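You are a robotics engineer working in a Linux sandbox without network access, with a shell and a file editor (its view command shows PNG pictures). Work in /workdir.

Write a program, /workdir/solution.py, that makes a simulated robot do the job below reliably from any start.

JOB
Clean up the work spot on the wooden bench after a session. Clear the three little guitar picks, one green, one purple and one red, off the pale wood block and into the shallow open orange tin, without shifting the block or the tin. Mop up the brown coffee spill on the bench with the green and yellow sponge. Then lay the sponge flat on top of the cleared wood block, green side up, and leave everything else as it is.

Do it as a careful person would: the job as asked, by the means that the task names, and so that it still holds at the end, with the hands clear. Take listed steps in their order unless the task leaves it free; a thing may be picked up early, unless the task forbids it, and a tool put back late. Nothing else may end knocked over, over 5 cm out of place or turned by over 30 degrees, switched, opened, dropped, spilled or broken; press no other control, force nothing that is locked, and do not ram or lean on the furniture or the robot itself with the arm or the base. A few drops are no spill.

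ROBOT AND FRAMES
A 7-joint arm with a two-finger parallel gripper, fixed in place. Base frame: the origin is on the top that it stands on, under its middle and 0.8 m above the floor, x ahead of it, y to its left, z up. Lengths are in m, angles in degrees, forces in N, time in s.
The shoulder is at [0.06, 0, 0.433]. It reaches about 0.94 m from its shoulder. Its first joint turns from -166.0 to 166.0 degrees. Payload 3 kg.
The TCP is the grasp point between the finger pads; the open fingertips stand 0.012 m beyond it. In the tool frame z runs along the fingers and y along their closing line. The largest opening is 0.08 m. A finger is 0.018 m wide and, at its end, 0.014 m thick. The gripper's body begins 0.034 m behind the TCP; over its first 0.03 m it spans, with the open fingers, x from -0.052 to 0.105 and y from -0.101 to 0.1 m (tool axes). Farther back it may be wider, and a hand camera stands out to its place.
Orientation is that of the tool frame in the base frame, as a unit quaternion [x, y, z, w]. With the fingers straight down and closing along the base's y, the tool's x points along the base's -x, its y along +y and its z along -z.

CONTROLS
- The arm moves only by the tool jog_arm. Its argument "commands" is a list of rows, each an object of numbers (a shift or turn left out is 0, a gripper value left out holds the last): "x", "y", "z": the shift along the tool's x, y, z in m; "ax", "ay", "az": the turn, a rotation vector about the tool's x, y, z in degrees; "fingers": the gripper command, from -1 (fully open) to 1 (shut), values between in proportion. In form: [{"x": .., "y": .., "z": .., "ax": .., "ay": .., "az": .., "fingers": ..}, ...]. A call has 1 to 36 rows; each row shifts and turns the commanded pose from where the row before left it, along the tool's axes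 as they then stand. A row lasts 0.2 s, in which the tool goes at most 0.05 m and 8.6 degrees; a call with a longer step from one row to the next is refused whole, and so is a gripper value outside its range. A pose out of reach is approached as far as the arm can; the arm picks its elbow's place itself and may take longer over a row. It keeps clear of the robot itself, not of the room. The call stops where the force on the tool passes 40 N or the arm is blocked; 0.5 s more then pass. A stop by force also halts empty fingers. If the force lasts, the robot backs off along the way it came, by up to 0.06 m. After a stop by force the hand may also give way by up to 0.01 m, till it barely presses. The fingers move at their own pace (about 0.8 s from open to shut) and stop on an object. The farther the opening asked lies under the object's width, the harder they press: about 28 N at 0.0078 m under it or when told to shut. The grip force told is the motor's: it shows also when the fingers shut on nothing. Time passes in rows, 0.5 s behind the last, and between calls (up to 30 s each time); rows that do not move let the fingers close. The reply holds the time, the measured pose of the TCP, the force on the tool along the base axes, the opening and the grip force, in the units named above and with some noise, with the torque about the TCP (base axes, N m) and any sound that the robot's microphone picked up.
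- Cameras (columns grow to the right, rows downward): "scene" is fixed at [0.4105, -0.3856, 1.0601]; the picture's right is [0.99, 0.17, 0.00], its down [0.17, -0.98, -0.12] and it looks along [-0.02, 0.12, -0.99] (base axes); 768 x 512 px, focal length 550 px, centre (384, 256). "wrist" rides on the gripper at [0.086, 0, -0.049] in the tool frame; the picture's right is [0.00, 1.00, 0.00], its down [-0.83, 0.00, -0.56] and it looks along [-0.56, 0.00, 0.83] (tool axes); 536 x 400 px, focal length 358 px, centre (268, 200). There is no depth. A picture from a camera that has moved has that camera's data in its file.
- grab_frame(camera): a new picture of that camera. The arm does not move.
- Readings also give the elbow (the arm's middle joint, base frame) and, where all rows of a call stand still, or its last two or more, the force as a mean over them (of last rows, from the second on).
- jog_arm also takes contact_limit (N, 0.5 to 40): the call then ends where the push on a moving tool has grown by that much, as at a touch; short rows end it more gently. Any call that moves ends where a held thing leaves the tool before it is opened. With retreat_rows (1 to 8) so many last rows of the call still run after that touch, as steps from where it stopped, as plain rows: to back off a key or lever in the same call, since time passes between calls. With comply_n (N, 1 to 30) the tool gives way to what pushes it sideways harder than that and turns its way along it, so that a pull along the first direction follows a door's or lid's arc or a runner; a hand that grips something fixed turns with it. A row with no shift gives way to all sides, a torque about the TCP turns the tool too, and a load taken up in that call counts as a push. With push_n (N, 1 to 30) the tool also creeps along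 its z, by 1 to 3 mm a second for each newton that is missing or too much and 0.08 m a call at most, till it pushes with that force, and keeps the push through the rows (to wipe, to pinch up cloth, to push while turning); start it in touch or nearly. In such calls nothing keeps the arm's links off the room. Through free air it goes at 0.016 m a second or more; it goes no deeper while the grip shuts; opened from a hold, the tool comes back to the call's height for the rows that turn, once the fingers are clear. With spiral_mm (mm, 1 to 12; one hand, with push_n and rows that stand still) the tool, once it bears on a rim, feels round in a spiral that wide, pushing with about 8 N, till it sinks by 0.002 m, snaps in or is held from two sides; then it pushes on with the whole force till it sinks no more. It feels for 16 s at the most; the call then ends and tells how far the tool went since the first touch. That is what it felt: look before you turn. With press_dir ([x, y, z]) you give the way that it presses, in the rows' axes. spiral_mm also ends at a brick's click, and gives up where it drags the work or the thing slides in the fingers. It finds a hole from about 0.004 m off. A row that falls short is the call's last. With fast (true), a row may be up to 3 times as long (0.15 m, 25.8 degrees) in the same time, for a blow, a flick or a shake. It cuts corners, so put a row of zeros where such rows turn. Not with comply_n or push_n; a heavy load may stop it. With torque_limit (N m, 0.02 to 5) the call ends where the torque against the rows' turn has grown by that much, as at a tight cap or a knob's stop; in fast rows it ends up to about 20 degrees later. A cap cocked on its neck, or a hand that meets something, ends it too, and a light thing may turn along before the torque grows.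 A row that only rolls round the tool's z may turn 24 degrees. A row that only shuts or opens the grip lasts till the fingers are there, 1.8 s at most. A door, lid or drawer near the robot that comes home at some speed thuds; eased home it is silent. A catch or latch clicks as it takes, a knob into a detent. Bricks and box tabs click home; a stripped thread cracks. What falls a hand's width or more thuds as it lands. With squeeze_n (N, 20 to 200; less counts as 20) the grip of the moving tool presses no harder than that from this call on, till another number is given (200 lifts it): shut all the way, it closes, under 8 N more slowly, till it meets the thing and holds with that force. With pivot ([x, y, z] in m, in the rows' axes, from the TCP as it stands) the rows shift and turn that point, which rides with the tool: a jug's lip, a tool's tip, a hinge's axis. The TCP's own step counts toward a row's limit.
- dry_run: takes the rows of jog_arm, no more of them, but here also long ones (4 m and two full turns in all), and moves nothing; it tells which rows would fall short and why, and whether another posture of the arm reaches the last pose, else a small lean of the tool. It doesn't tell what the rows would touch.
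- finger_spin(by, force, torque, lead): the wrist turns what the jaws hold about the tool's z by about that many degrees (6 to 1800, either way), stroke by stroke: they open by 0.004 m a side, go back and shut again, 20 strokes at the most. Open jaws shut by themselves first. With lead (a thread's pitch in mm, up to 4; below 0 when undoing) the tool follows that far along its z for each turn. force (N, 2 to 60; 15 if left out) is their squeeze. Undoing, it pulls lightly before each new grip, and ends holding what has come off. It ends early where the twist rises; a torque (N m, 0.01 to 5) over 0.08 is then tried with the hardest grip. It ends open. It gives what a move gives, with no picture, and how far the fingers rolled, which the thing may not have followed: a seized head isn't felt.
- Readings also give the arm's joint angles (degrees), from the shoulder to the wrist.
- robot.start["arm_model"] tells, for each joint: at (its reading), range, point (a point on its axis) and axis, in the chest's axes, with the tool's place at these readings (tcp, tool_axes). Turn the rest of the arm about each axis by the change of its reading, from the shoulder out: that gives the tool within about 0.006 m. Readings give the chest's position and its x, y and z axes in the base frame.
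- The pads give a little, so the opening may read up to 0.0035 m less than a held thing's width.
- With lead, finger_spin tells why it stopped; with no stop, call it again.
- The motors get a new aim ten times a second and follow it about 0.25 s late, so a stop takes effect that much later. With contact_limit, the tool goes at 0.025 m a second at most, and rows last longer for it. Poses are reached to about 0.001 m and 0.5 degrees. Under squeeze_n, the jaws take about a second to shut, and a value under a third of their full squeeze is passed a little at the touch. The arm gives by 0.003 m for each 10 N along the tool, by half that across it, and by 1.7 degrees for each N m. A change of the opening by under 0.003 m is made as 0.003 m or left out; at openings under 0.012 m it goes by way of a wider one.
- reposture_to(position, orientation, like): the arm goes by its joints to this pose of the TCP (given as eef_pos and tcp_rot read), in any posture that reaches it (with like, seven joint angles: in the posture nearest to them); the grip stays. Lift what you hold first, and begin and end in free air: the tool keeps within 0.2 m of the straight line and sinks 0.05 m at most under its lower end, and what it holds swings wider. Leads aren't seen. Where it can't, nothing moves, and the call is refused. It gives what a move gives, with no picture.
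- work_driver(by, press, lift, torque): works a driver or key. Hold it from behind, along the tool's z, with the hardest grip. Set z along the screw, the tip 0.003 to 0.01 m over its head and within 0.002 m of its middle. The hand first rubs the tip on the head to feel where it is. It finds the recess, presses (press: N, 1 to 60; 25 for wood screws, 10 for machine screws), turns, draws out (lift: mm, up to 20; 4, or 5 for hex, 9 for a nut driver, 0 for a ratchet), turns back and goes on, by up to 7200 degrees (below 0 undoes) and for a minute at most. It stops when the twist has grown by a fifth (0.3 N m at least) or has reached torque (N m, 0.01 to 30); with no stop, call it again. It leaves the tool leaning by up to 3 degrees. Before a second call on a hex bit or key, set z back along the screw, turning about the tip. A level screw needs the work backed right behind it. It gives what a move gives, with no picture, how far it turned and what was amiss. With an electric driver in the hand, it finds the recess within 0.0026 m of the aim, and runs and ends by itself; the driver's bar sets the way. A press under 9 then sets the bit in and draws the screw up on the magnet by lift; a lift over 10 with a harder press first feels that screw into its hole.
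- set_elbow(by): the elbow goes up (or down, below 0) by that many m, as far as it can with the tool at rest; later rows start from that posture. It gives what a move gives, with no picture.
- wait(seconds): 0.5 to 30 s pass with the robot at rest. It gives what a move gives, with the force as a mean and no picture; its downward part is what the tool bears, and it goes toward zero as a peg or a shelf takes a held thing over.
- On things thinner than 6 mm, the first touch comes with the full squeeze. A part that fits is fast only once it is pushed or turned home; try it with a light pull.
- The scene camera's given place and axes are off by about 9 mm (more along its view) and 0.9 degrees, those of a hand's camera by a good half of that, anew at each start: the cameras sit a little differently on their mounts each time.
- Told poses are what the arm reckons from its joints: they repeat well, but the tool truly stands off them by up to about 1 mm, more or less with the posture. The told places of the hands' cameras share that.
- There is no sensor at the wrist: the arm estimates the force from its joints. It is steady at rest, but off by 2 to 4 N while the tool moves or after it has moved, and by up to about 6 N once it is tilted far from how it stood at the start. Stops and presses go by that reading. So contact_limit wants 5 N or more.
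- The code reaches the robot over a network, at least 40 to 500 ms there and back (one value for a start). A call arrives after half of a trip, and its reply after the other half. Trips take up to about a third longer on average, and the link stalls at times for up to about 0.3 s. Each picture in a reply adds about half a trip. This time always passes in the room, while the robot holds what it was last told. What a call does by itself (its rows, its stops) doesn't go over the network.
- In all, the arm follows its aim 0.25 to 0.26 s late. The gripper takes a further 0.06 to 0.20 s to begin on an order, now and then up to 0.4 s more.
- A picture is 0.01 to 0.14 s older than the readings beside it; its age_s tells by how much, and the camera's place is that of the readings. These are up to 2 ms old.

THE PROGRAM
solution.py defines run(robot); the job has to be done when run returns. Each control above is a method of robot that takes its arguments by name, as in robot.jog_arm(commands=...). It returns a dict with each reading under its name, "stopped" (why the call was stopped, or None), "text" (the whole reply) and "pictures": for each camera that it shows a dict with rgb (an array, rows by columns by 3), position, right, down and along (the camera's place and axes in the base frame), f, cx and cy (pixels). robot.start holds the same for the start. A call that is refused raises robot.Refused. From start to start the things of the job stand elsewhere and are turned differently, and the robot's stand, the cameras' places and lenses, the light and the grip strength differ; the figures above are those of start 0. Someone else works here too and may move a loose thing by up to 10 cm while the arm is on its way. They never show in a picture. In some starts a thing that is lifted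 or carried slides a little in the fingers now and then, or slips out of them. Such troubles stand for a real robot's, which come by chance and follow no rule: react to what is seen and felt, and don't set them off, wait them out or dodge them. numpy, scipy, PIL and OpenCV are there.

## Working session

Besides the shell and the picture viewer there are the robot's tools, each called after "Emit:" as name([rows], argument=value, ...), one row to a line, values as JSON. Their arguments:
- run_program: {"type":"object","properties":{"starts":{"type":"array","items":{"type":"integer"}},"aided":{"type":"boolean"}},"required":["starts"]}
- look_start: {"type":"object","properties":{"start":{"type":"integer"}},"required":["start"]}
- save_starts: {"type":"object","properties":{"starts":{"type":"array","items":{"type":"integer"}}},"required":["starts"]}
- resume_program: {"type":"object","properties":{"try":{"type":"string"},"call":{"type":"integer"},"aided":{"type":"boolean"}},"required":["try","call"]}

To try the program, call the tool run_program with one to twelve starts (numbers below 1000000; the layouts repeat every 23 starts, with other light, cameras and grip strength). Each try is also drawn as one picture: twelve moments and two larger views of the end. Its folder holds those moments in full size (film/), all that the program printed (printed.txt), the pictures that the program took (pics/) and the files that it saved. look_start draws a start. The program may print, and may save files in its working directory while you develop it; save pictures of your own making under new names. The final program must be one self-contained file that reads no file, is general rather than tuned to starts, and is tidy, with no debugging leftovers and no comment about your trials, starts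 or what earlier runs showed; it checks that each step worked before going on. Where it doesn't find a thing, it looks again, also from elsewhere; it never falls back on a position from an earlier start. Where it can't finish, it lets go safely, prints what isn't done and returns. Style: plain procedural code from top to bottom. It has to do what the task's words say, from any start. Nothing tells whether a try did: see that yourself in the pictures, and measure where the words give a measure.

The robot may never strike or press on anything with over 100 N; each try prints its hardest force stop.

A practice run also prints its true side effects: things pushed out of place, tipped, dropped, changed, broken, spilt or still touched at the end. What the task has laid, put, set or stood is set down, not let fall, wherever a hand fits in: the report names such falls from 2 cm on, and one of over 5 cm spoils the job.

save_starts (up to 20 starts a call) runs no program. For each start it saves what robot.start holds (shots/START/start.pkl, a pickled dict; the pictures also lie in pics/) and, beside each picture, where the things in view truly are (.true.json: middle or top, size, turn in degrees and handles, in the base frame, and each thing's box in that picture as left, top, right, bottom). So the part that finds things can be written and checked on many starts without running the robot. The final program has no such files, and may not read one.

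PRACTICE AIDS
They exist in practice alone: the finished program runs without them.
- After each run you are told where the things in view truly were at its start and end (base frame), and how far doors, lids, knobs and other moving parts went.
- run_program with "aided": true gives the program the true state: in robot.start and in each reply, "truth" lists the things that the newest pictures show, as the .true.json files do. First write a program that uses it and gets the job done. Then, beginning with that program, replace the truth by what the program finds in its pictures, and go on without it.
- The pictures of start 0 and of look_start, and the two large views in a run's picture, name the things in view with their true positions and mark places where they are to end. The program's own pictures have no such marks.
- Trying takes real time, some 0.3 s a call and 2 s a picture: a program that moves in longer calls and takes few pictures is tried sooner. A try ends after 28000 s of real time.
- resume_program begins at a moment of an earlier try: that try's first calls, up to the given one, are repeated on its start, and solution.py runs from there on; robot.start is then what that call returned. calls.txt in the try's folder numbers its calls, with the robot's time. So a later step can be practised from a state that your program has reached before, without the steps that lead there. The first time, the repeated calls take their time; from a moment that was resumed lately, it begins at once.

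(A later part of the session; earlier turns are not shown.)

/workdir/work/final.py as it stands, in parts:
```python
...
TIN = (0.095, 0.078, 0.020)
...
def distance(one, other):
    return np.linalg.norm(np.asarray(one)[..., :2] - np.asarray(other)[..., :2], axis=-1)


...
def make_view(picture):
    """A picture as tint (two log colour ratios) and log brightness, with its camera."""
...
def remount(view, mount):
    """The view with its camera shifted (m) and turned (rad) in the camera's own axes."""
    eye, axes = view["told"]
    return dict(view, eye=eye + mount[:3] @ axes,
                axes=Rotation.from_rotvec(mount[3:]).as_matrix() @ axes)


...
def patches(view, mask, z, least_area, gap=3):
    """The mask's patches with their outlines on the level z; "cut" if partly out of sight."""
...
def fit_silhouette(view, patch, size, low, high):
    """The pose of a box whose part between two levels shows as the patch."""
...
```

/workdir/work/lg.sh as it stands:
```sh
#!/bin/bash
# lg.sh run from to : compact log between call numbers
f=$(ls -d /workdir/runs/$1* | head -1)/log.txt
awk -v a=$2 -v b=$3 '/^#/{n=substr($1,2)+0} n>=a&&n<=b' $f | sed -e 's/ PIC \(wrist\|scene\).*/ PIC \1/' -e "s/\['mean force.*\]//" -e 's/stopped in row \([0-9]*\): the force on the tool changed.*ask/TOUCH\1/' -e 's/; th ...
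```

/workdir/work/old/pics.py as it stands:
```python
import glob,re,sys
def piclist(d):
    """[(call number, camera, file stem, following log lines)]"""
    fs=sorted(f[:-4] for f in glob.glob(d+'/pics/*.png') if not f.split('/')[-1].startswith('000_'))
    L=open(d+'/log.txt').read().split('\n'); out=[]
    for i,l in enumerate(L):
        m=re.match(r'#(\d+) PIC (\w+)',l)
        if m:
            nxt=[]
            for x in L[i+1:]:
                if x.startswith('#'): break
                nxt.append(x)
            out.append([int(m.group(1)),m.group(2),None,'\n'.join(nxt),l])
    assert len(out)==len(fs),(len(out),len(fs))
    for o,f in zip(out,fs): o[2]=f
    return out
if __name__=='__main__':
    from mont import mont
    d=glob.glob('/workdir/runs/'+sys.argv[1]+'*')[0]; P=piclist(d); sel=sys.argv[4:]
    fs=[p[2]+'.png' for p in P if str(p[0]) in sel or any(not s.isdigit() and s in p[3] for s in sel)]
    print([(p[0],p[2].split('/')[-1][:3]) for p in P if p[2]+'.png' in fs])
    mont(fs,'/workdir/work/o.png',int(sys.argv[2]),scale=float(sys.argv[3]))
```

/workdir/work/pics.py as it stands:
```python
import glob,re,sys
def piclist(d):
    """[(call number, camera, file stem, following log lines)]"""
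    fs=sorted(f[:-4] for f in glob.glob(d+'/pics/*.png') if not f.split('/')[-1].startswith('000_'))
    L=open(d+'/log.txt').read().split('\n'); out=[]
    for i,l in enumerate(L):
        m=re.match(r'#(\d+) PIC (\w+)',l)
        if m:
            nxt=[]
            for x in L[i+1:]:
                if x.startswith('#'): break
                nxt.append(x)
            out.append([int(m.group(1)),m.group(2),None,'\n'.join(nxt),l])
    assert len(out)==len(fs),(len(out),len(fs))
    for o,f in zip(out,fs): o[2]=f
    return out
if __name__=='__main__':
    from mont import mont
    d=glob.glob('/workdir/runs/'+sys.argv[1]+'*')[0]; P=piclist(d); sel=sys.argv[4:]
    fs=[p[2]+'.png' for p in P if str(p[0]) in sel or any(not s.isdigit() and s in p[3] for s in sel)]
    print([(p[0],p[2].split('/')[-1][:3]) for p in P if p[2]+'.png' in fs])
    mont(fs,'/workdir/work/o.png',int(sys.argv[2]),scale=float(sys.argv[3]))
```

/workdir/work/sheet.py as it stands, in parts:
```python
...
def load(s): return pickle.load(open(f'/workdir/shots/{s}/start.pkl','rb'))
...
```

View /workdir/runs/022_start112/film.png

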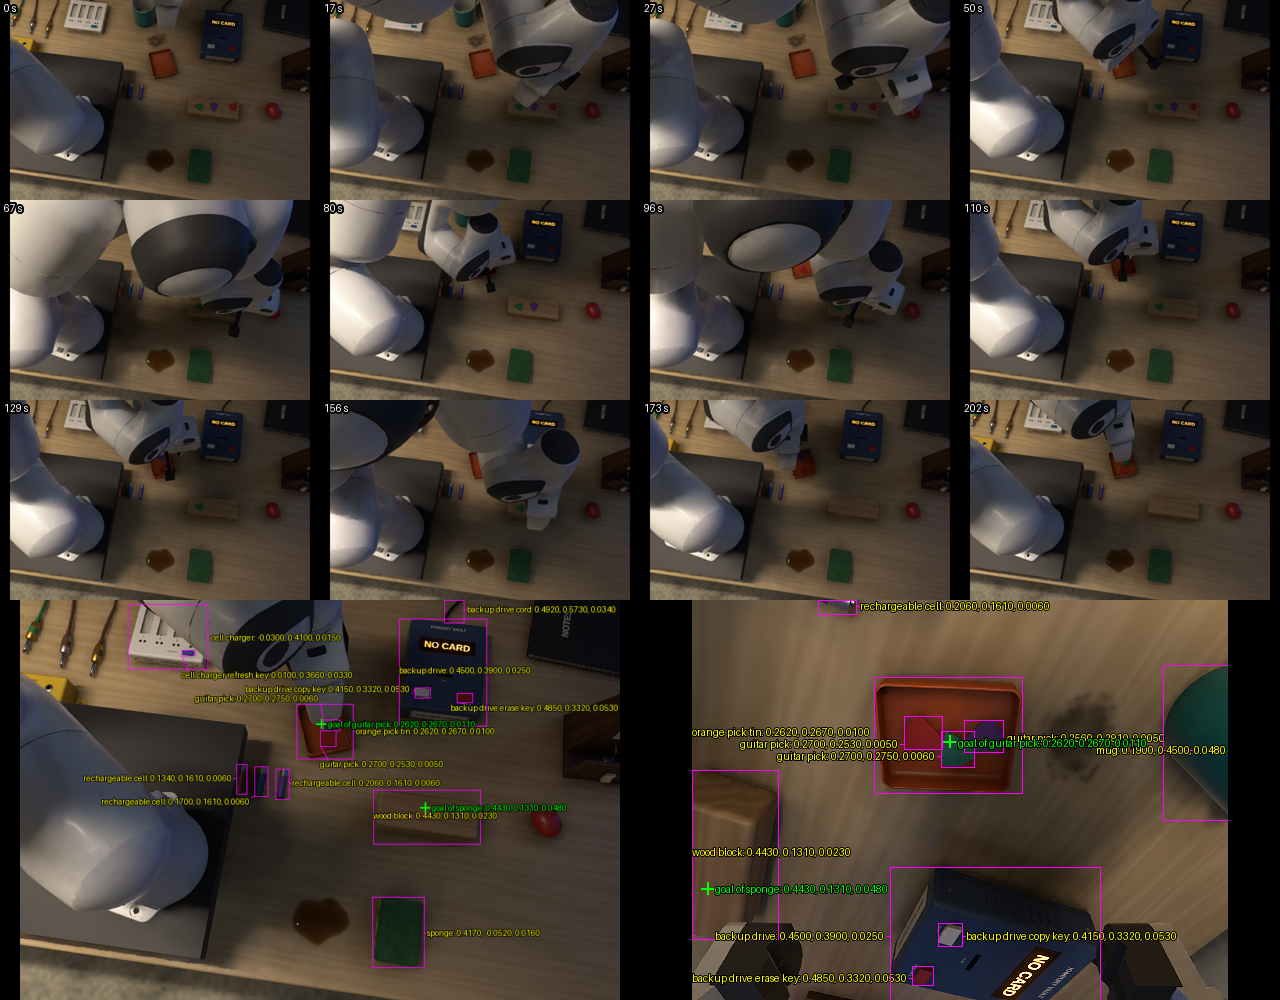

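```bash
cd /workdir/work; grep -n 'see_spill\|see_tin' ../runs/022_start112/log.txt | head -5 | cut -c1-200; ./lg.sh 022_start113 20 160 170 | grep -v '^#[0-9]* repo\|= pinch\|^#[0-9]* [0-9]*  t.*op 0.08 ' | cut -c1-230 | head -120
```

```text
37:  = see_tin  -> {xy:[0.2615,0.2688],yaw:110.3,z:0,cut:False,misfit:0.6902} (0.1s)
39:  = see_spill  -> {xy:[0.2612,0.2738],yaw:20.77,length:0.1035,cut:False,z:0} (0.1s)
40:  = see_tin  -> None (0.0s)
42:  = see_spill  -> {xy:[0.2942,-0.0483],yaw:34.98,length:0.08093,cut:False,z:0} (0.1s)
50:  = see_tin  -> {xy:[0.2607,0.2676],yaw:111,z:0,cut:False,misfit:1.123} (0.1s)
#23 3  t29.7 [0.4634,0.1075,0.1654] y-67 p-0 F [-0.3,-0.5,0.1] op 0.0799 g 0.1 q [16,13,-1,152,1,15,-98]   
#24 PIC wrist
  = picks_on_block_level  -> [{yaw:129.4,z:0.04666,mf:0.1617,colour:red,on_wood:True,xy:[0.4895,0.1276]},{yaw:0.01088,z:0.05042,mf:0.1675,colour:purple,on_wood:True,xy:[0
  = fit_mount  -> [-0.0003,-0.0014,0.008,-0.0078,-0.0024,0.0038]
  = fit_block  -> {xy:[0.4582,0.1296],yaw:0,z:0,score:9.828}
#25 PIC scene
  = see_tin  -> {xy:[0.4123,0.2349],yaw:32.64,z:0,mf:0.6627}
  = see_sponge  -> {xy:[0.7118,-0.0789],yaw:152.6,z:0,mf:0.4477}
  = see_spill  -> {xy:[0.3048,-0.0517],yaw:35.38,length:0.08675,z:0}
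  = see_tin  -> None
  = see_sponge  -> {xy:[0.7118,-0.0789],yaw:152.8,z:0,mf:0.4965}
  = see_spill  -> {xy:[0.3047,-0.0517],yaw:36.69,length:0.08584,z:0}
  = survey  -> None
>> clear_picks
#27 1  t39.0 [0.4299,0.2153,0.1299] y-49 p-0 F [0.4,0.3,-0.5] op 0.0799 g 0.2 q [29,21,1,149,-1,10,-100]   
#28 PIC wrist
  = see_tin  -> {xy:[0.4146,0.2351],yaw:31.05,z:0,mf:1.595}
#29 1  t41.0 [0.4294,0.2163,0.1652] y-49 p-0 F [0.1,0.6,1.2] op 0.0799 g 0.2 q [28,14,2,150,-1,15,-100]   
#31 PIC wrist
  = loose_picks  -> [{yaw:130.1,z:0.045,mf:0.1745,colour:red,on_wood:True,xy:[0.4895,0.1251]},{yaw:360.5,z:0.045,mf:0.1755,colour:purple,on_wood:True,xy:[0.4585,0.1314]},
>> hover_over_pick
#32 1  t44.3 [0.468,0.1125,0.1649] y-61 p0 F [-1.4,-0.3,2.3] op 0.0799 g 0.0 q [16,14,0,151,-1,15,-103]   
#35 2  t47.6 [0.4052,0.1153,0.1065] y-26 p-0 F [0.3,-1.5,0.7] op 0.0799 g 0.1 q [16,21,1,158,-2,1,-134]   
#36 PIC wrist
  = loose_picks  -> [{yaw:0.3713,z:0.045,mf:0.1179,colour:purple,on_wood:True,xy:[0.4575,0.1312]},{yaw:86.01,z:0.045,mf:0.1413,colour:green,on_wood:True,xy:[0.4075,0.1152
  = hover_over_pick  -> {yaw:86.01,z:0.045,mf:0.1413,colour:green,on_wood:True,xy:[0.4075,0.1152],pinch:[0.4052,0.1144,0.0573,333.0134,0.0,0.0],width:0.02439}
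>> take_pick
#37 1  t49.7 [0.4053,0.1152,0.1069] y-26 p-0 F [0.0,-1.4,0.6] op 0.0317 g 0.1 q [16,21,1,158,-2,0,-134]   
#38 3  t51.0 [0.4053,0.1142,0.0648] y-27 p0 F [0.5,-1.5,1.1] op 0.0317 g 0.1 q [18,31,-1,155,-3,-6,-132]   
#39 13  cont t53.7 [0.4055,0.1142,0.0576] y-27 p0 F [0.5,-1.7,1.4] op 0.0317 g 0.0 q [18,32,-1,154,-3,-7,-132] TOUCH11  
#40 1  t54.9 [0.4055,0.1142,0.0576] y-27 p0 F [0.8,-1.4,0.4] op 0.0238 g 9.0 q [18,32,-1,154,-3,-7,-132]   
#41 2  t55.9 [0.4052,0.1145,0.088] y-27 p0 F [-2.1,-0.8,0.7] op 0.0238 g 8.3 q [18,26,-1,157,-4,-3,-132]   
  = take_pick  -> None
>> put_pick
#42 2  t57.1 [0.4052,0.1139,0.1293] y-27 p0 F [-1.1,-1.9,-0.1] op 0.0238 g 9.1 q [17,16,1,160,-4,4,-131]   
#44 PIC wrist
  = see_tin  -> {xy:[0.4148,0.2361],yaw:31.06,z:0,mf:1.377}
  = plan_release  -> [0.4124,0.2265,0.0183,301.0637,0.0,0.0]
#46 2  t61.5 [0.4121,0.2259,0.0782] y-59 p0 F [-0.5,-0.4,0.0] op 0.0238 g 8.8 q [33,30,0,147,0,3,-88]   
#47 PIC wrist
  = see_tin  -> {xy:[0.4136,0.2366],yaw:30.87,z:0,cut:True,mf:0.8073}
#48 1  t62.7 [0.4128,0.226,0.0438] y-59 p-0 F [-1.2,0.8,1.7] op 0.0238 g 8.8 q [32,37,0,144,-1,-1,-88]   
#49 6  cont t64.5 [0.4124,0.2272,0.0181] y-59 p0 F [-0.4,-0.5,-0.9] op 0.0238 g 9.3 q [33,42,0,142,-1,-4,-87]   
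#50 1  t65.5 [0.4124,0.2272,0.0181] y-59 p0 F [-0.6,-0.5,-1.0] op 0.0317 g 0.1 q [33,42,0,142,-1,-4,-87]   
#51 1  t66.3 [0.4123,0.2271,0.0428] y-59 p0 F [-0.2,-1.8,-0.8] op 0.0317 g 0.1 q [33,37,-1,144,-2,-1,-87]   
#52 2  t67.3 [0.4123,0.2268,0.0784] y-59 p0 F [-0.2,-0.9,-0.4] op 0.0317 g 0.1 q [33,30,0,147,-2,3,-86]   
#53 1  t68.7 [0.4123,0.2268,0.0782] y-59 p0 F [-0.1,-1.2,-0.5] op 0.0799 g 0.0 q [33,30,0,147,-2,3,-87]   
#54 2  t69.8 [0.4121,0.2265,0.1292] y-59 p0 F [0.9,-2.6,0.7] op 0.0799 g 0.1 q [32,20,0,150,-2,10,-86]   
#56 PIC wrist
  = see_tin  -> {xy:[0.4148,0.2355],yaw:31.17,z:0,mf:1.457}
  = loose_picks  -> []
  = put_pick  -> None
#57 1  t72.1 [0.4285,0.2146,0.1654] y-58 p-0 F [0.3,-0.4,0.5] op 0.0799 g 0.1 q [27,14,3,151,-2,15,-90]   
#59 PIC wrist
  = loose_picks  -> [{yaw:130,z:0.045,mf:0.1333,colour:red,on_wood:True,xy:[0.4895,0.1244]},{yaw:360.6,z:0.045,mf:0.1741,colour:purple,on_wood:True,xy:[0.4585,0.1305]}]
>> hover_over_pick
#60 1  t75.0 [0.4644,0.1111,0.1654] y-72 p-0 F [0.7,-1.1,1.1] op 0.0799 g 0.1 q [17,13,-1,152,2,15,-94]   
#64 2  t80.4 [0.4907,0.1229,0.1077] y13 p-0 F [-1.0,-0.2,1.3] op 0.0799 g 0.2 q [15,26,1,144,-4,10,-174]   
#65 PIC wrist
  = loose_picks  -> [{yaw:0.7495,z:0.045,mf:0.2539,colour:purple,on_wood:True,xy:[0.458,0.1297]},{yaw:130.7,z:0.045,mf:0.6747,colour:red,on_wood:True,xy:[0.4888,0.1233]}]
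  = hover_over_pick  -> {yaw:130.7,z:0.045,mf:0.6747,colour:red,on_wood:True,xy:[0.4888,0.1233],pinch:[0.4899,0.1218,0.0573,373.6582,0.0,0.0],width:0.02509}
>> take_pick
#66 1  t82.2 [0.4899,0.1226,0.1074] y13 p-0 F [-0.8,0.2,1.6] op 0.0317 g 0.1 q [15,26,1,144,-4,10,-174]   
#67 3  t83.4 [0.4905,0.1215,0.0636] y14 p0 F [-2.6,-0.3,2.1] op 0.0317 g 0.1 q [14,34,1,141,-5,4,-174]   
#68 12  cont t86.0 [0.4896,0.1223,0.0575] y13 p-0 F [-1.4,-2.9,2.7] op 0.0317 g 0.1 q [14,36,1,140,-5,4,-174] TOUCH10  
#69 1  t87.1 [0.4896,0.1224,0.0576] y13 p-0 F [-1.5,-2.7,2.7] op 0.0235 g 8.6 q [15,36,0,140,-5,4,-173]   
#70 2  t88.2 [0.4898,0.1221,0.0875] y13 p-0 F [-0.6,0.2,1.3] op 0.0235 g 8.5 q [14,30,1,143,-6,7,-173]   
  = take_pick  -> None
>> put_pick
#71 2  t89.2 [0.4895,0.1222,0.1301] y14 p0 F [-1.2,-1.8,0.1] op 0.0235 g 9.0 q [11,22,4,145,-6,12,-174]   
#75 PIC wrist
  = see_tin  -> {xy:[0.4148,0.2356],yaw:31.29,z:0,mf:1.438}
  = plan_release  -> [0.4016,0.2439,0.0183,286.285,0.0,0.0]
#76 1  t95.3 [0.4289,0.214,0.1548] y-56 p0 F [-0.5,-0.8,1.4] op 0.0235 g 9.0 q [29,16,1,150,-1,14,-93]   
#78 2  t97.6 [0.4016,0.2448,0.079] y-73 p0 F [-0.4,-0.4,1.5] op 0.0238 g 8.0 q [36,30,0,147,2,3,-72]   
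#79 PIC wrist
  = see_tin  -> {xy:[0.4141,0.236],yaw:31.35,z:0,cut:True,mf:1.217}
#80 1  t98.7 [0.4022,0.2433,0.0435] y-74 p0 F [-0.9,-3.4,1.6] op 0.0235 g 8.9 q [36,37,0,144,1,-1,-72]   
#81 6  cont t100.9 [0.4012,0.2445,0.0181] y-73 p-0 F [0.9,0.0,1.9] op 0.0235 g 8.7 q [35,42,1,142,1,-4,-72] TOUCH6e  
#82 1  t101.9 [0.4012,0.2444,0.0181] y-74 p-0 F [0.9,0.1,1.4] op 0.0317 g 0.1 q [35,42,1,142,1,-4,-72]   
#83 1  t102.7 [0.4011,0.2444,0.0429] y-73 p-1 F [0.5,-2.2,0.3] op 0.0317 g 0.0 q [35,37,1,144,0,-1,-72]   
#84 2  t103.7 [0.4007,0.2442,0.0778] y-73 p-0 F [-0.3,-2.0,-0.1] op 0.0317 g 0.0 q [34,30,1,147,0,3,-71]   
#85 1  t105.1 [0.4008,0.2442,0.0776] y-73 p-0 F [-0.3,-2.1,-0.1] op 0.0799 g 0.0 q [34,30,1,147,0,3,-71]   
#86 2  t106.2 [0.4008,0.2443,0.1302] y-73 p-0 F [-0.4,-1.4,0.9] op 0.0799 g 0.0 q [34,20,2,150,0,10,-71]   
#88 PIC wrist
  = see_tin  -> {xy:[0.4148,0.2353],yaw:31.18,z:0,mf:1.369}
  = loose_picks  -> []
  = put_pick  -> None
#89 1  t108.9 [0.4209,0.2106,0.1652] y-75 p0 F [1.5,-0.9,-0.2] op 0.0799 g 0.1 q [30,13,1,152,-1,15,-74]   
#91 PIC wrist
  = loose_picks  -> [{yaw:0.664,z:0.045,mf:0.1547,colour:purple,on_wood:True,xy:[0.4586,0.1307]}]
>> hover_over_pick
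#93 2  t113.5 [0.4591,0.1326,0.107] y-66 p0 F [0.9,-0.6,-0.4] op 0.0799 g 0.1 q [18,25,0,149,-2,6,-94]   
#94 PIC wrist
  = loose_picks  -> [{yaw:0.649,z:0.045,mf:0.1437,colour:purple,on_wood:True,xy:[0.458,0.1308]}]
  = hover_over_pick  -> {yaw:0.649,z:0.045,mf:0.1437,colour:purple,on_wood:True,xy:[0.458,0.1308],pinch:[0.459,0.133,0.0573,293.649,0.0,0.0],width:0.02439}
>> take_pick
#95 1  t115.7 [0.4593,0.1326,0.1074] y-66 p0 F [0.9,-0.7,-0.6] op 0.0317 g 0.1 q [18,25,0,149,-2,6,-94]   
#96 3  t116.8 [0.4593,0.1341,0.064] y-66 p0 F [-1.4,-0.8,-0.2] op 0.0317 g 0.1 q [18,33,0,146,-3,2,-93]   
#97 13  cont t119.4 [0.4584,0.1324,0.0576] y-66 p0 F [-1.3,-1.0,1.0] op 0.0317 g 0.1 q [18,34,0,145,-3,1,-93] TOUCH10  
#98 1  t120.4 [0.4589,0.1326,0.0588] y-66 p0 F [-1.7,0.2,4.1] op 0.0206 g 0.2 q [18,34,0,145,-3,1,-93]   
#99 1  t121.4 [0.4588,0.1324,0.0575] y-66 p0 F [-1.1,-0.8,0.2] op 0.0317 g 0.0 q [18,34,0,145,-3,1,-93]   
#100 2  t122.4 [0.4586,0.132,0.0871] y-66 p0 F [-0.8,-0.1,1.8] op 0.0317 g 0.2 q [17,28,0,148,-3,4,-93]   
  = take_pick  -> None
>> put_pick
  = put_pick  -> None
#101 1  t123.6 [0.4587,0.132,0.0871] y-66 p0 F [-0.9,-0.1,1.8] op 0.0799 g 0.0 q [17,28,0,148,-3,4,-93]   
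#102 2  t124.7 [0.4582,0.1328,0.1649] y-66 p0 F [-1.2,-2.7,-1.3] op 0.0799 g 0.0 q [15,13,3,152,-3,15,-93]   
#104 PIC wrist
  = loose_picks  -> []
>> tin_shows_all_picks
#106 1  t128.2 [0.4296,0.2146,0.1304] y-57 p-0 F [0.6,-0.3,1.7] op 0.0799 g 0.1 q [28,21,2,149,-2,11,-91]   
#107 PIC wrist
  = see_tin  -> {xy:[0.4143,0.2355],yaw:31.2,z:0,mf:1.478}
#108 3  t129.7 [0.4291,0.2133,0.2395] y-57 p0 F [-0.7,-1.2,0.3] op 0.0799 g 0.0 q [26,1,4,152,0,28,-93]   
#115 PIC wrist
#116 1  t139.9 [0.3493,0.3044,0.2397] y133 p0 F [-0.5,-2.3,0.8] op 0.0799 g 0.1 q [33,0,13,153,1,28,92]   
#120 3  t145.9 [0.4002,0.2213,0.1207] y224 p0 F [1.5,-1.5,-0.6] op 0.0799 g 0.1 q [32,21,0,152,-1,7,-10]   
#121 PIC wrist
#125 PIC wrist
```

```bash
cd /workdir/work; grep -B1 'see_tin' ../runs/022_start114/log.txt | grep -v '^--' | sed -e 's/ PIC \(wrist\|scene\).*/ PIC \1/' | cut -c1-120 | paste - - | head -40; python3 pics.py 022_start114 4 0.6 53 55 99 102 126 135 141 142 159
```

```text
#28 PIC scene	  = see_tin  -> {xy:[0.621,-0.0303],yaw:132.5,z:0,cut:False,misfit:0.9478} (0.1s)
  = see_spill  -> {xy:[0.4976,-0.0471],yaw:35.35,length:0.07941,cut:False,z:0} (0.1s)	  = see_tin  -> None (0.1s)
#31 PIC wrist	  = see_tin  -> {xy:[0.6205,-0.0311],yaw:131.9,z:0,cut:False,misfit:0.8012} (0.0s)
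#47 PIC wrist	  = see_tin  -> {xy:[0.6197,-0.03],yaw:132.3,z:0,cut:True,misfit:0.4253} (0.1s)
#50 PIC wrist	  = see_tin  -> {xy:[0.6204,-0.0306],yaw:132.1,z:0,cut:False,misfit:0.8979} (0.1s)
#55 PIC wrist	  = see_tin  -> None (0.0s)
#64 PIC wrist	  = see_tin  -> {xy:[0.6196,-0.0317],yaw:132.6,z:0,cut:False,misfit:1.162} (0.0s)
#80 PIC wrist	  = see_tin  -> {xy:[0.6201,-0.0304],yaw:132.3,z:0,cut:True,misfit:0.6102} (0.0s)
#83 PIC wrist	  = see_tin  -> {xy:[0.6198,-0.0305],yaw:132.5,z:0,cut:True,misfit:0.7131} (0.0s)
#86 PIC wrist	  = see_tin  -> {xy:[0.6201,-0.032],yaw:132.4,z:0,cut:True,misfit:0.889} (0.0s)
#90 PIC wrist	  = see_tin  -> {xy:[0.6216,-0.0299],yaw:132.1,z:0,cut:True,misfit:0.3898} (0.0s)
#99 PIC wrist	  = see_tin  -> None (0.0s)
#102 PIC wrist	  = see_tin  -> None (0.1s)
#103 PIC scene	  = see_tin  -> {xy:[0.6196,-0.0302],yaw:132.6,z:0,cut:False,misfit:0.7266} (0.1s)
#106 PIC wrist	  = see_tin  -> {xy:[0.6199,-0.0316],yaw:132.3,z:0,cut:False,misfit:0.8781} (0.0s)
#120 PIC wrist	  = see_tin  -> {xy:[0.6205,-0.0313],yaw:132.1,z:0,cut:False,misfit:0.8089} (0.1s)
#126 PIC wrist	  = see_tin  -> None (0.1s)
#135 PIC wrist	  = see_tin  -> None (0.0s)
#138 PIC wrist	  = see_tin  -> {xy:[0.6188,-0.0304],yaw:132.5,z:0,cut:False,misfit:0.9212} (0.0s)
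#141 PIC wrist	  = see_tin  -> None (0.0s)
#142 PIC scene	  = see_tin  -> None (0.0s)
#152 PIC scene	  = see_tin  -> {xy:[0.6209,-0.0303],yaw:132.6,z:0,cut:False,misfit:0.9874} (0.1s)
#159 PIC wrist	  = see_tin  -> None (0.0s)
#168 PIC scene	  = see_tin  -> {xy:[0.621,-0.0303],yaw:132.6,z:0,cut:False,misfit:0.9917} (0.0s)
#175 PIC wrist	  = see_tin  -> None (0.0s)
#184 PIC wrist	  = see_tin  -> None (0.0s)
#191 PIC wrist	  = see_tin  -> {xy:[0.6191,-0.033],yaw:132.7,z:0,cut:False,misfit:1.525} (0.1s)
#195 PIC wrist	  = see_tin  -> None (0.0s)
#202 PIC wrist	  = see_tin  -> {xy:[0.6198,-0.0325],yaw:131.7,z:0,cut:False,misfit:1.536} (0.1s)
#206 PIC wrist	  = see_tin  -> None (0.0s)
#215 PIC wrist	  = see_tin  -> None (0.0s)
#224 PIC wrist	  = see_tin  -> None (0.0s)
#229 PIC wrist	  = see_tin  -> None (0.0s)
#235 PIC wrist	  = see_tin  -> None (0.0s)
[(55, '066'), (99, '118'), (102, '122'), (126, '149'), (135, '159'), (141, '166'), (142, '167'), (159, '185')]
```

View /workdir/work/o.png

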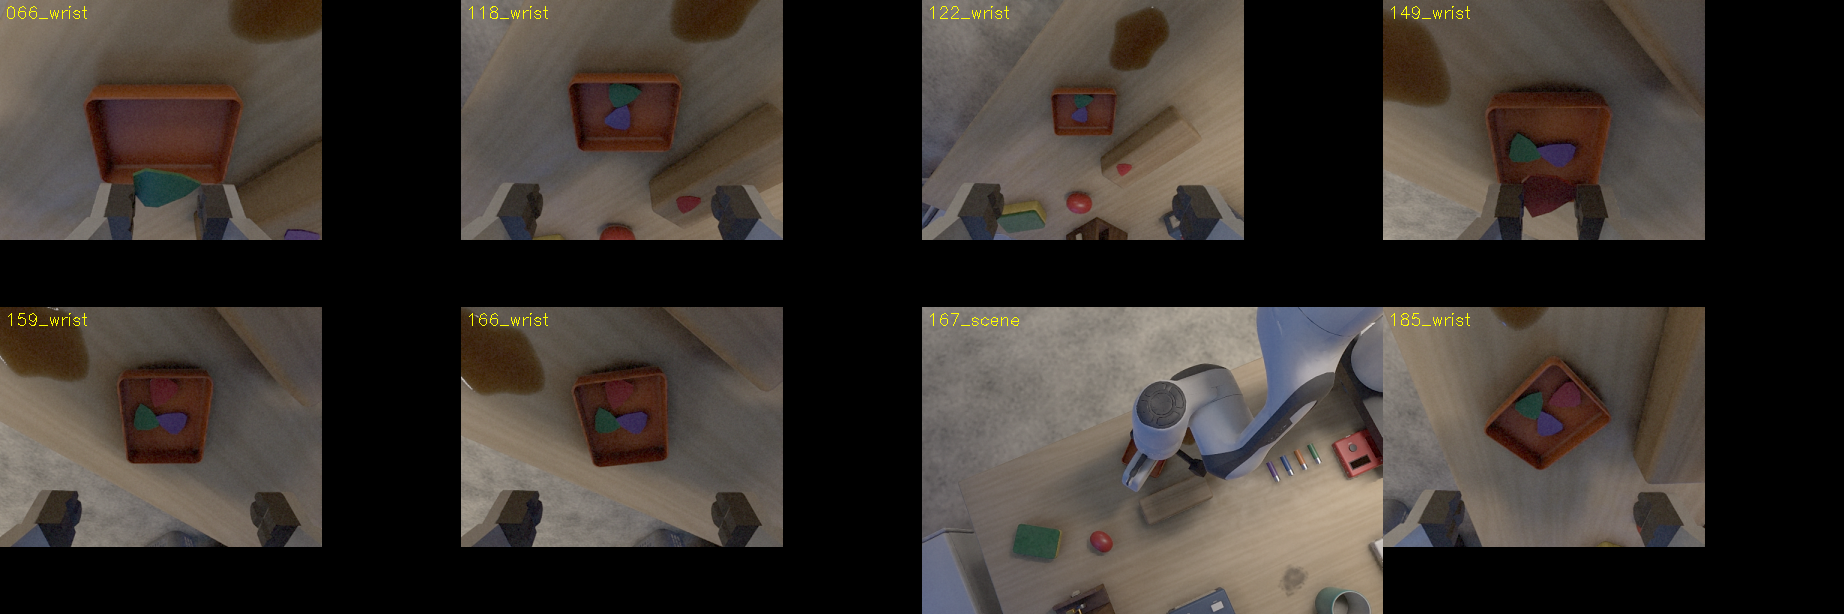

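```bash
cd /workdir/work; cat > lv.py <<'E'
import sys,pickle,json,glob
exec(open('/workdir/work/final.py').read())
from PIL import Image
from pics import piclist
def loadview(stem,mount=None):
    j=json.load(open(stem+'.json')); j['rgb']=np.array(Image.open(stem+'.png').convert('RGB')); v=make_view(j)
    return (remount(v,mount) if mount is not None and 'wrist' in stem else v),j['rgb']
def rundir(n): return glob.glob('/workdir/runs/'+n+'*')[0]
def runjob(d): return pickle.load(open(d+'/job.pkl','rb'))
E
python3 - <<'E'
exec(open('lv.py').read())
d=rundir('022_start114'); job=runjob(d)
for p in piclist(d):
    if p[0] in (31,55,99,102,126,135,141,159):
        v,_=loadview(p[2],job['mount']); red,yellow=v['tint'].transpose(2,0,1)
        for orange in ((red > 0.2) & (yellow > -0.35), (red > 0.24) & (yellow < red - 0.08)):
            for patch in patches(v,orange,TIN[2],.003):
                if distance(patch['xy'],(.62,-.03))<.03: print(p[0],patch['tint'].round(2),round(patch['length'],3),round(fit_silhouette(v,patch,TIN,0,TIN[2])['misfit'],2))
E
grep ' PIC ' ../runs/022_start113/log.txt | python3 -c "
import sys,ast
for l in sys.stdin:
    T=ast.literal_eval(l[l.index('['):]); print(l.split()[0],l.split()[2],[c for n,c,y in T if n=='guitar' and abs(c[0]-.41)+abs(c[1]-.235)>.04])" | sed -n 12,60p | paste - - - ; python3 pics.py 022_start113 4 0.6 94 104 107 115 121 125
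```

```text
31 [0.71 0.29] 0.099 0.8
31 [0.72 0.29] 0.098 0.98
55 [0.62 0.11] 0.095 2.9
55 [0.6  0.05] 0.095 3.62
99 [0.67 0.14] 0.096 0.89
99 [0.66 0.11] 0.095 1.03
102 [0.63 0.1 ] 0.096 0.81
102 [0.63 0.09] 0.095 1.37
126 [0.68 0.21] 0.13 3.94
126 [0.69 0.19] 0.13 3.7
135 [0.7  0.15] 0.105 0.94
135 [0.71 0.14] 0.104 0.99
141 [0.7  0.17] 0.106 0.97
141 [0.71 0.16] 0.105 1.06
159 [0.66 0.13] 0.102 0.99
159 [0.69 0.09] 0.102 1.09
#59 wrist [[0.458, 0.128, 0.046], [0.491, 0.126, 0.046]]	#65 wrist [[0.458, 0.128, 0.046], [0.491, 0.126, 0.046]]	#75 wrist [[0.458, 0.128, 0.046], [0.433, 0.214, 0.118]]
#79 wrist [[0.458, 0.128, 0.046]]	#88 wrist [[0.458, 0.128, 0.046]]	#91 wrist [[0.458, 0.128, 0.046]]
#94 wrist [[0.458, 0.128, 0.046]]	#104 wrist [[0.447, 0.122, 0.054]]	#107 wrist [[0.447, 0.122, 0.054]]
#115 wrist [[0.447, 0.122, 0.054]]	#121 wrist [[0.447, 0.122, 0.054]]	#125 wrist [[0.447, 0.122, 0.054]]
#129 wrist [[0.447, 0.122, 0.054]]	#136 wrist [[0.447, 0.122, 0.054]]	#142 wrist [[0.447, 0.122, 0.054]]
#147 wrist [[0.447, 0.122, 0.054]]	#151 wrist [[0.447, 0.122, 0.054]]	#155 wrist [[0.447, 0.122, 0.054]]
#158 wrist [[0.447, 0.122, 0.054]]	#161 wrist [[0.447, 0.122, 0.054]]	#166 wrist [[0.447, 0.122, 0.054]]
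#170 wrist [[0.447, 0.122, 0.054]]	#174 wrist [[0.447, 0.122, 0.054]]	#177 wrist [[0.447, 0.122, 0.054]]
#181 wrist [[0.447, 0.122, 0.054]]	#183 wrist [[0.447, 0.122, 0.054]]	#192 wrist [[0.447, 0.122, 0.054]]
#194 wrist [[0.447, 0.122, 0.054]]	#196 wrist [[0.447, 0.122, 0.054]]	#208 wrist [[0.447, 0.122, 0.054]]
#210 wrist [[0.447, 0.122, 0.054]]	#212 wrist [[0.447, 0.122, 0.054]]	#217 wrist [[0.447, 0.122, 0.054]]
#218 scene [[0.447, 0.122, 0.054]]	#220 wrist [[0.447, 0.122, 0.054]]	#232 scene [[0.447, 0.122, 0.054]]
#241 wrist [[0.447, 0.122, 0.054]]	#250 scene [[0.447, 0.122, 0.054]]	#258 wrist [[0.447, 0.122, 0.054]]
#267 wrist [[0.447, 0.122, 0.054]]	#272 wrist [[0.447, 0.122, 0.054]]	#279 wrist [[0.447, 0.122, 0.054]]
#284 wrist [[0.447, 0.122, 0.054]]	#293 wrist [[0.447, 0.122, 0.054]]	#298 wrist [[0.447, 0.122, 0.054]]
#305 wrist [[0.447, 0.122, 0.054]]	#311 wrist [[0.447, 0.122, 0.054]]	#317 wrist [[0.447, 0.122, 0.054]]
#322 wrist [[0.447, 0.122, 0.054]]		
[(94, '112'), (104, '124'), (107, '127'), (115, '137'), (121, '144'), (125, '148')]
```

View /workdir/runs/022_start113/film.png

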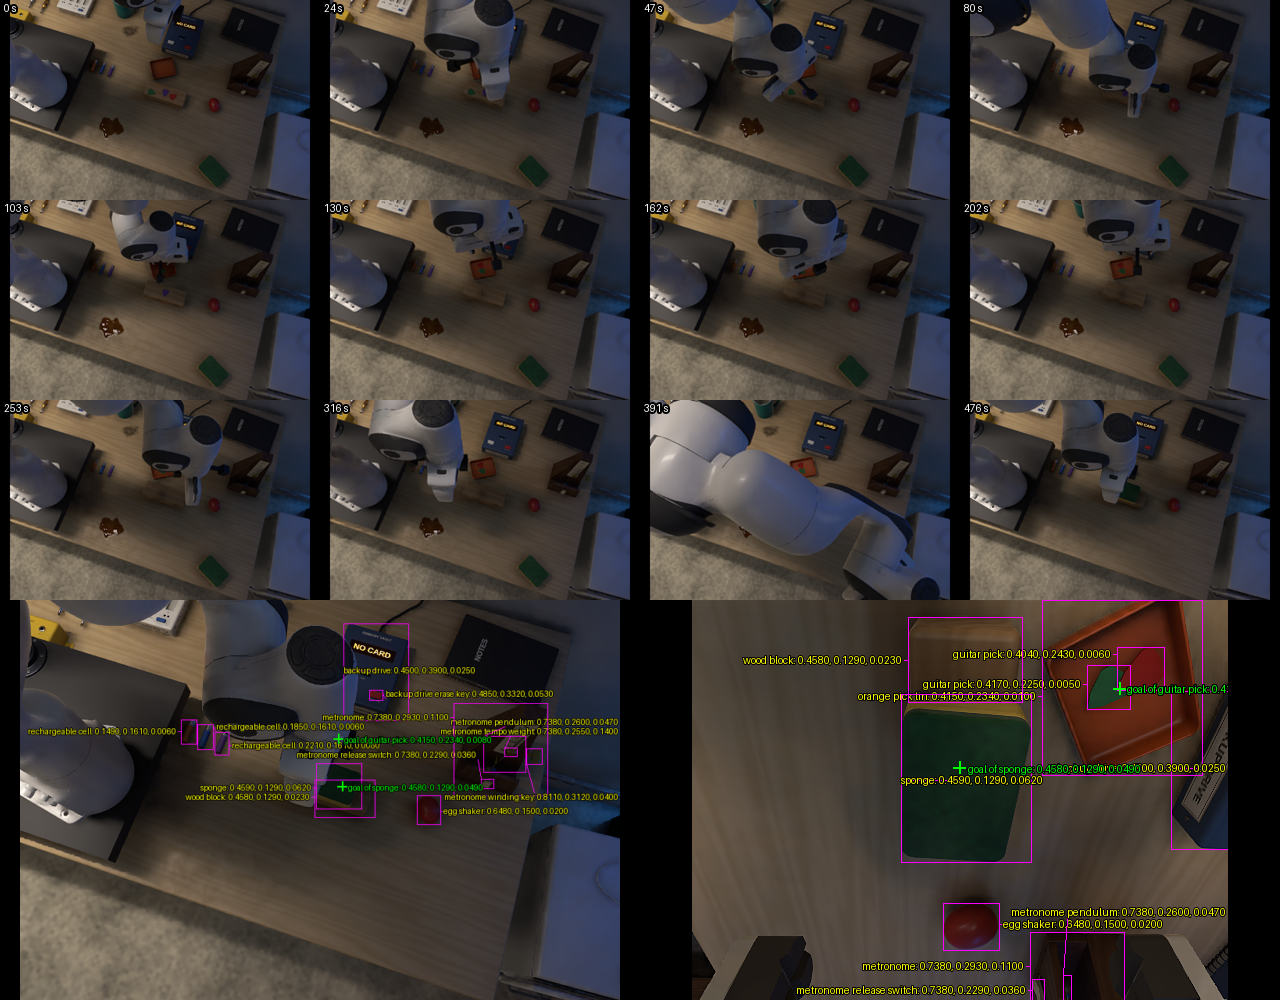

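```bash
cd /workdir/work; python3 pics.py 022_start113 3 0.85 94 104 107 121 125 136; cat pinches.py; python3 pinches.py 016 017 018 021 022 | tail -5
```

```text
[(94, '112'), (104, '124'), (107, '127'), (121, '144'), (125, '148'), (136, '161')]
import sys,re,glob
r=[]
for d in sorted(sum((glob.glob('../runs/%s*'%a) for a in sys.argv[1:]),[])):
    L=open(d+'/log.txt').read().split('\n')
    for i,l in enumerate(L):
        if l.startswith('>> take_pick'):
            pin=[x for x in L[:i] if '= pinch' in x][-1]; w=float(re.search(r'\],([\d.]+),',pin).group(1)); sk=int(pin.split()[-1])
            J=[]
            for x in L[i+1:]:
                if not x.startswith('#'): break
                J.append(x)
            f=lambda x,k: float(re.search(r' %s ([-\d.]+)'%k,x).group(1))
            z=lambda x: float(re.search(r'\[[^\]]*, ([-\d.]+)\]',x).group(1))
            c=[x for x in J[1:] if ' jog_ 1 ' in x and z(x)<.06]
            if c: r.append((f(c[0],'g'),'g%.0f>%.0f op%.1f w%.1f sk%d z%.1f%s'%(f(c[0],'g'),f(J[-1],'g'),f(c[0],'op')*1000,w*1000,sk,z(c[0])*1000,' FAIL '+d[8:] if f(J[-1],'g')<2 else '')))
r.sort(); print(len(r)); print('; '.join(x[1] for x in r))
129
g0>0 op20.8 w24.4 sk23 z59.2 FAIL 017_start52; g0>0 op24.5 w24.4 sk23 z58.4 FAIL 022_start112; g0>0 op20.6 w24.4 sk23 z58.8 FAIL 022_start113; g6>7 op23.8 w24.4 sk23 z57.3; g7>6 op23.8 w24.4 sk23 z57.1; g7>6 op23.8 w24.4 sk23 z57.3; g7>7 op23.8 w25.1 sk27 z57.4; g7>0 op23.8 w25.1 sk27 z57.3 FAIL 018_start60; g7>8 op23.8 w24.4 sk23 z57.3; g8>8 op23.8 w24.4 sk23 z57.3; g8>8 op23.6 w24.4 sk23 z57.4; g8>8 op23.8 w24.4 sk23 z57.3; g8>9 op23.8 w24.4 sk23 z56.9; g8>8 op23.6 w24.4 sk23 z57.5; g8>8 op23.8 w24.4 sk23 z57.0; g8>8 op23.6 w24.4 sk23 z57.2; g8>8 op23.7 w24.4 sk23 z57.6; g8>9 op23.7 w24.4 sk23 z57.0; g8>8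 op23.7 w24.4 sk23 z57.4; g8>9 op23.7 w24.4 sk23 z57.1; g8>8 op23.7 w24.4 sk23 z56.8; g8>8 op29.0 w30.0 sk89 z57.3; g9>8 op23.5 w25.1 sk27 z57.6; g9>8 op23.7 w24.4 sk23 z57.5; g9>9 op23.5 w24.4 sk23 z57.6; g9>8 op23.8 w24.4 sk23 z57.1; g9>9 op23.6 w24.4 sk23 z57.7; g9>8 op23.8 w24.4 sk23 z57.6; g9>9 op23.6 w24.4 sk23 z57.7; g9>9 op23.6 w24.4 sk23 z57.0; g9>9 op23.6 w24.4 sk23 z57.5; g9>9 op23.6 w24.4 sk23 z57.6; g9>9 op23.8 w24.4 sk23 z57.4; g9>9 op23.8 w24.4 sk23 z57.6; g9>10 op23.5 w24.4 sk23 z57.4; g10>10 op23.8 w24.4 sk23 z58.4; g10>10 op23.5 w24.4 sk23 z57.6; g10>10 op23.5 w25.1 sk27 z57.2; g10>10 op23.6 w24.4 sk23 z57.4; g10>10 op23.7 w24.4 sk23 z57.8; g10>10 op23.6 w24.4 sk23 z56.8; g10>10 op23.6 w24.4 sk23 z57.1; g10>11 op23.5 w24.4 sk23 z57.2; g10>11 op23.5 w24.4 sk23 z57.2; g10>11 op23.5 w24.4 sk23 z57.4; g10>10 op23.5 w24.4 sk23 z57.2; g10>10 op23.5 w24.4 sk23 z57.4; g10>10 op23.7 w24.4 sk23 z57.4; g10>11 op23.6 w24.4 sk23 z57.5; g10>11 op23.6 w24.4 sk23 z57.6; g10>11 op23.7 w24.4 sk23 z57.3; g10>10 op23.5 w24.4 sk23 z58.0; g10>10 op23.5 w24.4 sk23 z58.8; g10>10 op23.7 w24.4 sk23 z57.3; g11>10 op23.5 w24.4 sk23 z57.5; g11>11 op23.5 w24.4 sk23 z57.7; g11>11 op23.5 w24.4 sk23 z57.0; g11>11 op23.5 w24.4 sk23 z58.0; g11>11 op23.5 w24.4 sk23 z57.2; g11>11 op23.6 w24.4 sk23 z57.4; g11>11 op23.7 w24.4 sk23 z57.6; g11>11 op23.5 w24.4 sk23 z58.2; g11>11 op23.6 w24.4 sk23 z57.3; g11>11 op23.5 w24.4 sk23 z57.2; g11>11 op23.5 w24.4 sk23 z58.6; g11>11 op23.6 w24.4 sk23 z57.5; g11>11 op23.4 w24.4 sk23 z57.7; g11>11 op29.0 w30.0 sk89 z57.7; g11>11 op23.4 w24.4 sk23 z57.4; g12>12 op23.5 w24.4 sk23 z57.0; g12>12 op23.7 w24.4 sk23 z57.0; g12>12 op23.5 w24.4 sk23 z56.9; g12>12 op23.5 w24.4 sk23 z57.5; g12>12 op23.5 w24.4 sk23 z57.7; g12>11 op23.5 w24.4 sk23 z57.2; g12>12 op23.4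 w24.4 sk23 z57.2; g12>12 op23.5 w24.4 sk23 z12.7; g12>12 op23.5 w24.4 sk23 z57.1; g12>12 op23.5 w24.4 sk23 z57.2; g12>12 op23.5 w24.6 sk19 z57.4; g12>12 op23.6 w24.4 sk23 z57.1; g12>12 op23.6 w24.4 sk23 z57.3; g12>12 op23.6 w24.4 sk23 z57.3; g12>12 op23.5 w24.4 sk23 z57.4; g12>12 op23.6 w24.4 sk23 z57.2; g12>12 op23.5 w24.4 sk23 z57.2; g12>12 op23.5 w24.4 sk23 z57.7; g12>13 op23.6 w24.4 sk23 z57.3; g12>12 op28.9 w30.0 sk89 z57.7; g12>13 op23.1 w24.4 sk23 z57.6; g12>13 op23.5 w24.6 sk19 z57.6; g13>13 op23.6 w24.4 sk23 z57.4; g13>13 op23.7 w24.4 sk23 z57.3; g13>12 op23.7 w24.4 sk23 z57.4; g13>13 op23.5 w24.4 sk23 z57.3; g13>13 op23.5 w24.4 sk23 z57.3; g13>13 op23.7 w24.4 sk23 z57.6; g13>12 op23.5 w24.4 sk23 z57.7; g13>13 op23.5 w24.4 sk23 z57.6; g13>13 op23.5 w24.4 sk23 z57.3; g13>13 op23.5 w24.4 sk23 z57.6; g14>14 op23.4 w24.6 sk19 z57.4; g14>14 op23.6 w24.6 sk19 z57.1; g14>15 op23.4 w24.6 sk19 z57.1; g14>14 op23.5 w24.4 sk23 z57.3; g15>15 op23.4 w24.4 sk23 z57.2; g15>15 op23.4 w24.4 sk23 z57.4; g15>16 op23.4 w24.4 sk23 z57.4; g15>15 op23.4 w24.4 sk23 z57.3; g15>15 op23.4 w24.4 sk23 z57.4; g16>15 op23.4 w25.1 sk27 z57.4; g16>16 op23.5 w24.4 sk23 z57.3; g16>15 op23.4 w24.4 sk23 z57.6; g16>16 op23.5 w24.4 sk23 z57.7; g16>16 op23.4 w24.4 sk23 z57.1; g16>16 op23.4 w24.4 sk23 z57.3; g16>16 op23.5 w24.6 sk19 z57.6; g16>15 op23.4 w24.4 sk23 z57.6; g16>16 op23.4 w24.4 sk23 z57.6; g16>16 op23.4 w24.4 sk23 z57.2; g16>16 op23.4 w24.4 sk23 z57.3; g16>16 op23.4 w24.4 sk23 z57.4; g16>16 op23.4 w24.4 sk23 z57.1; g17>17 op23.4 w24.4 sk23 z57.4; g17>17 op23.4 w24.4 sk23 z57.5; g17>18 op23.4 w24.4 sk23 z57.4; g19>19 op23.4 w24.4 sk23 z57.4; g19>19 op23.2 w24.4 sk23 z57.5; g19>19 op23.2 w24.4 sk23 z57.3
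```

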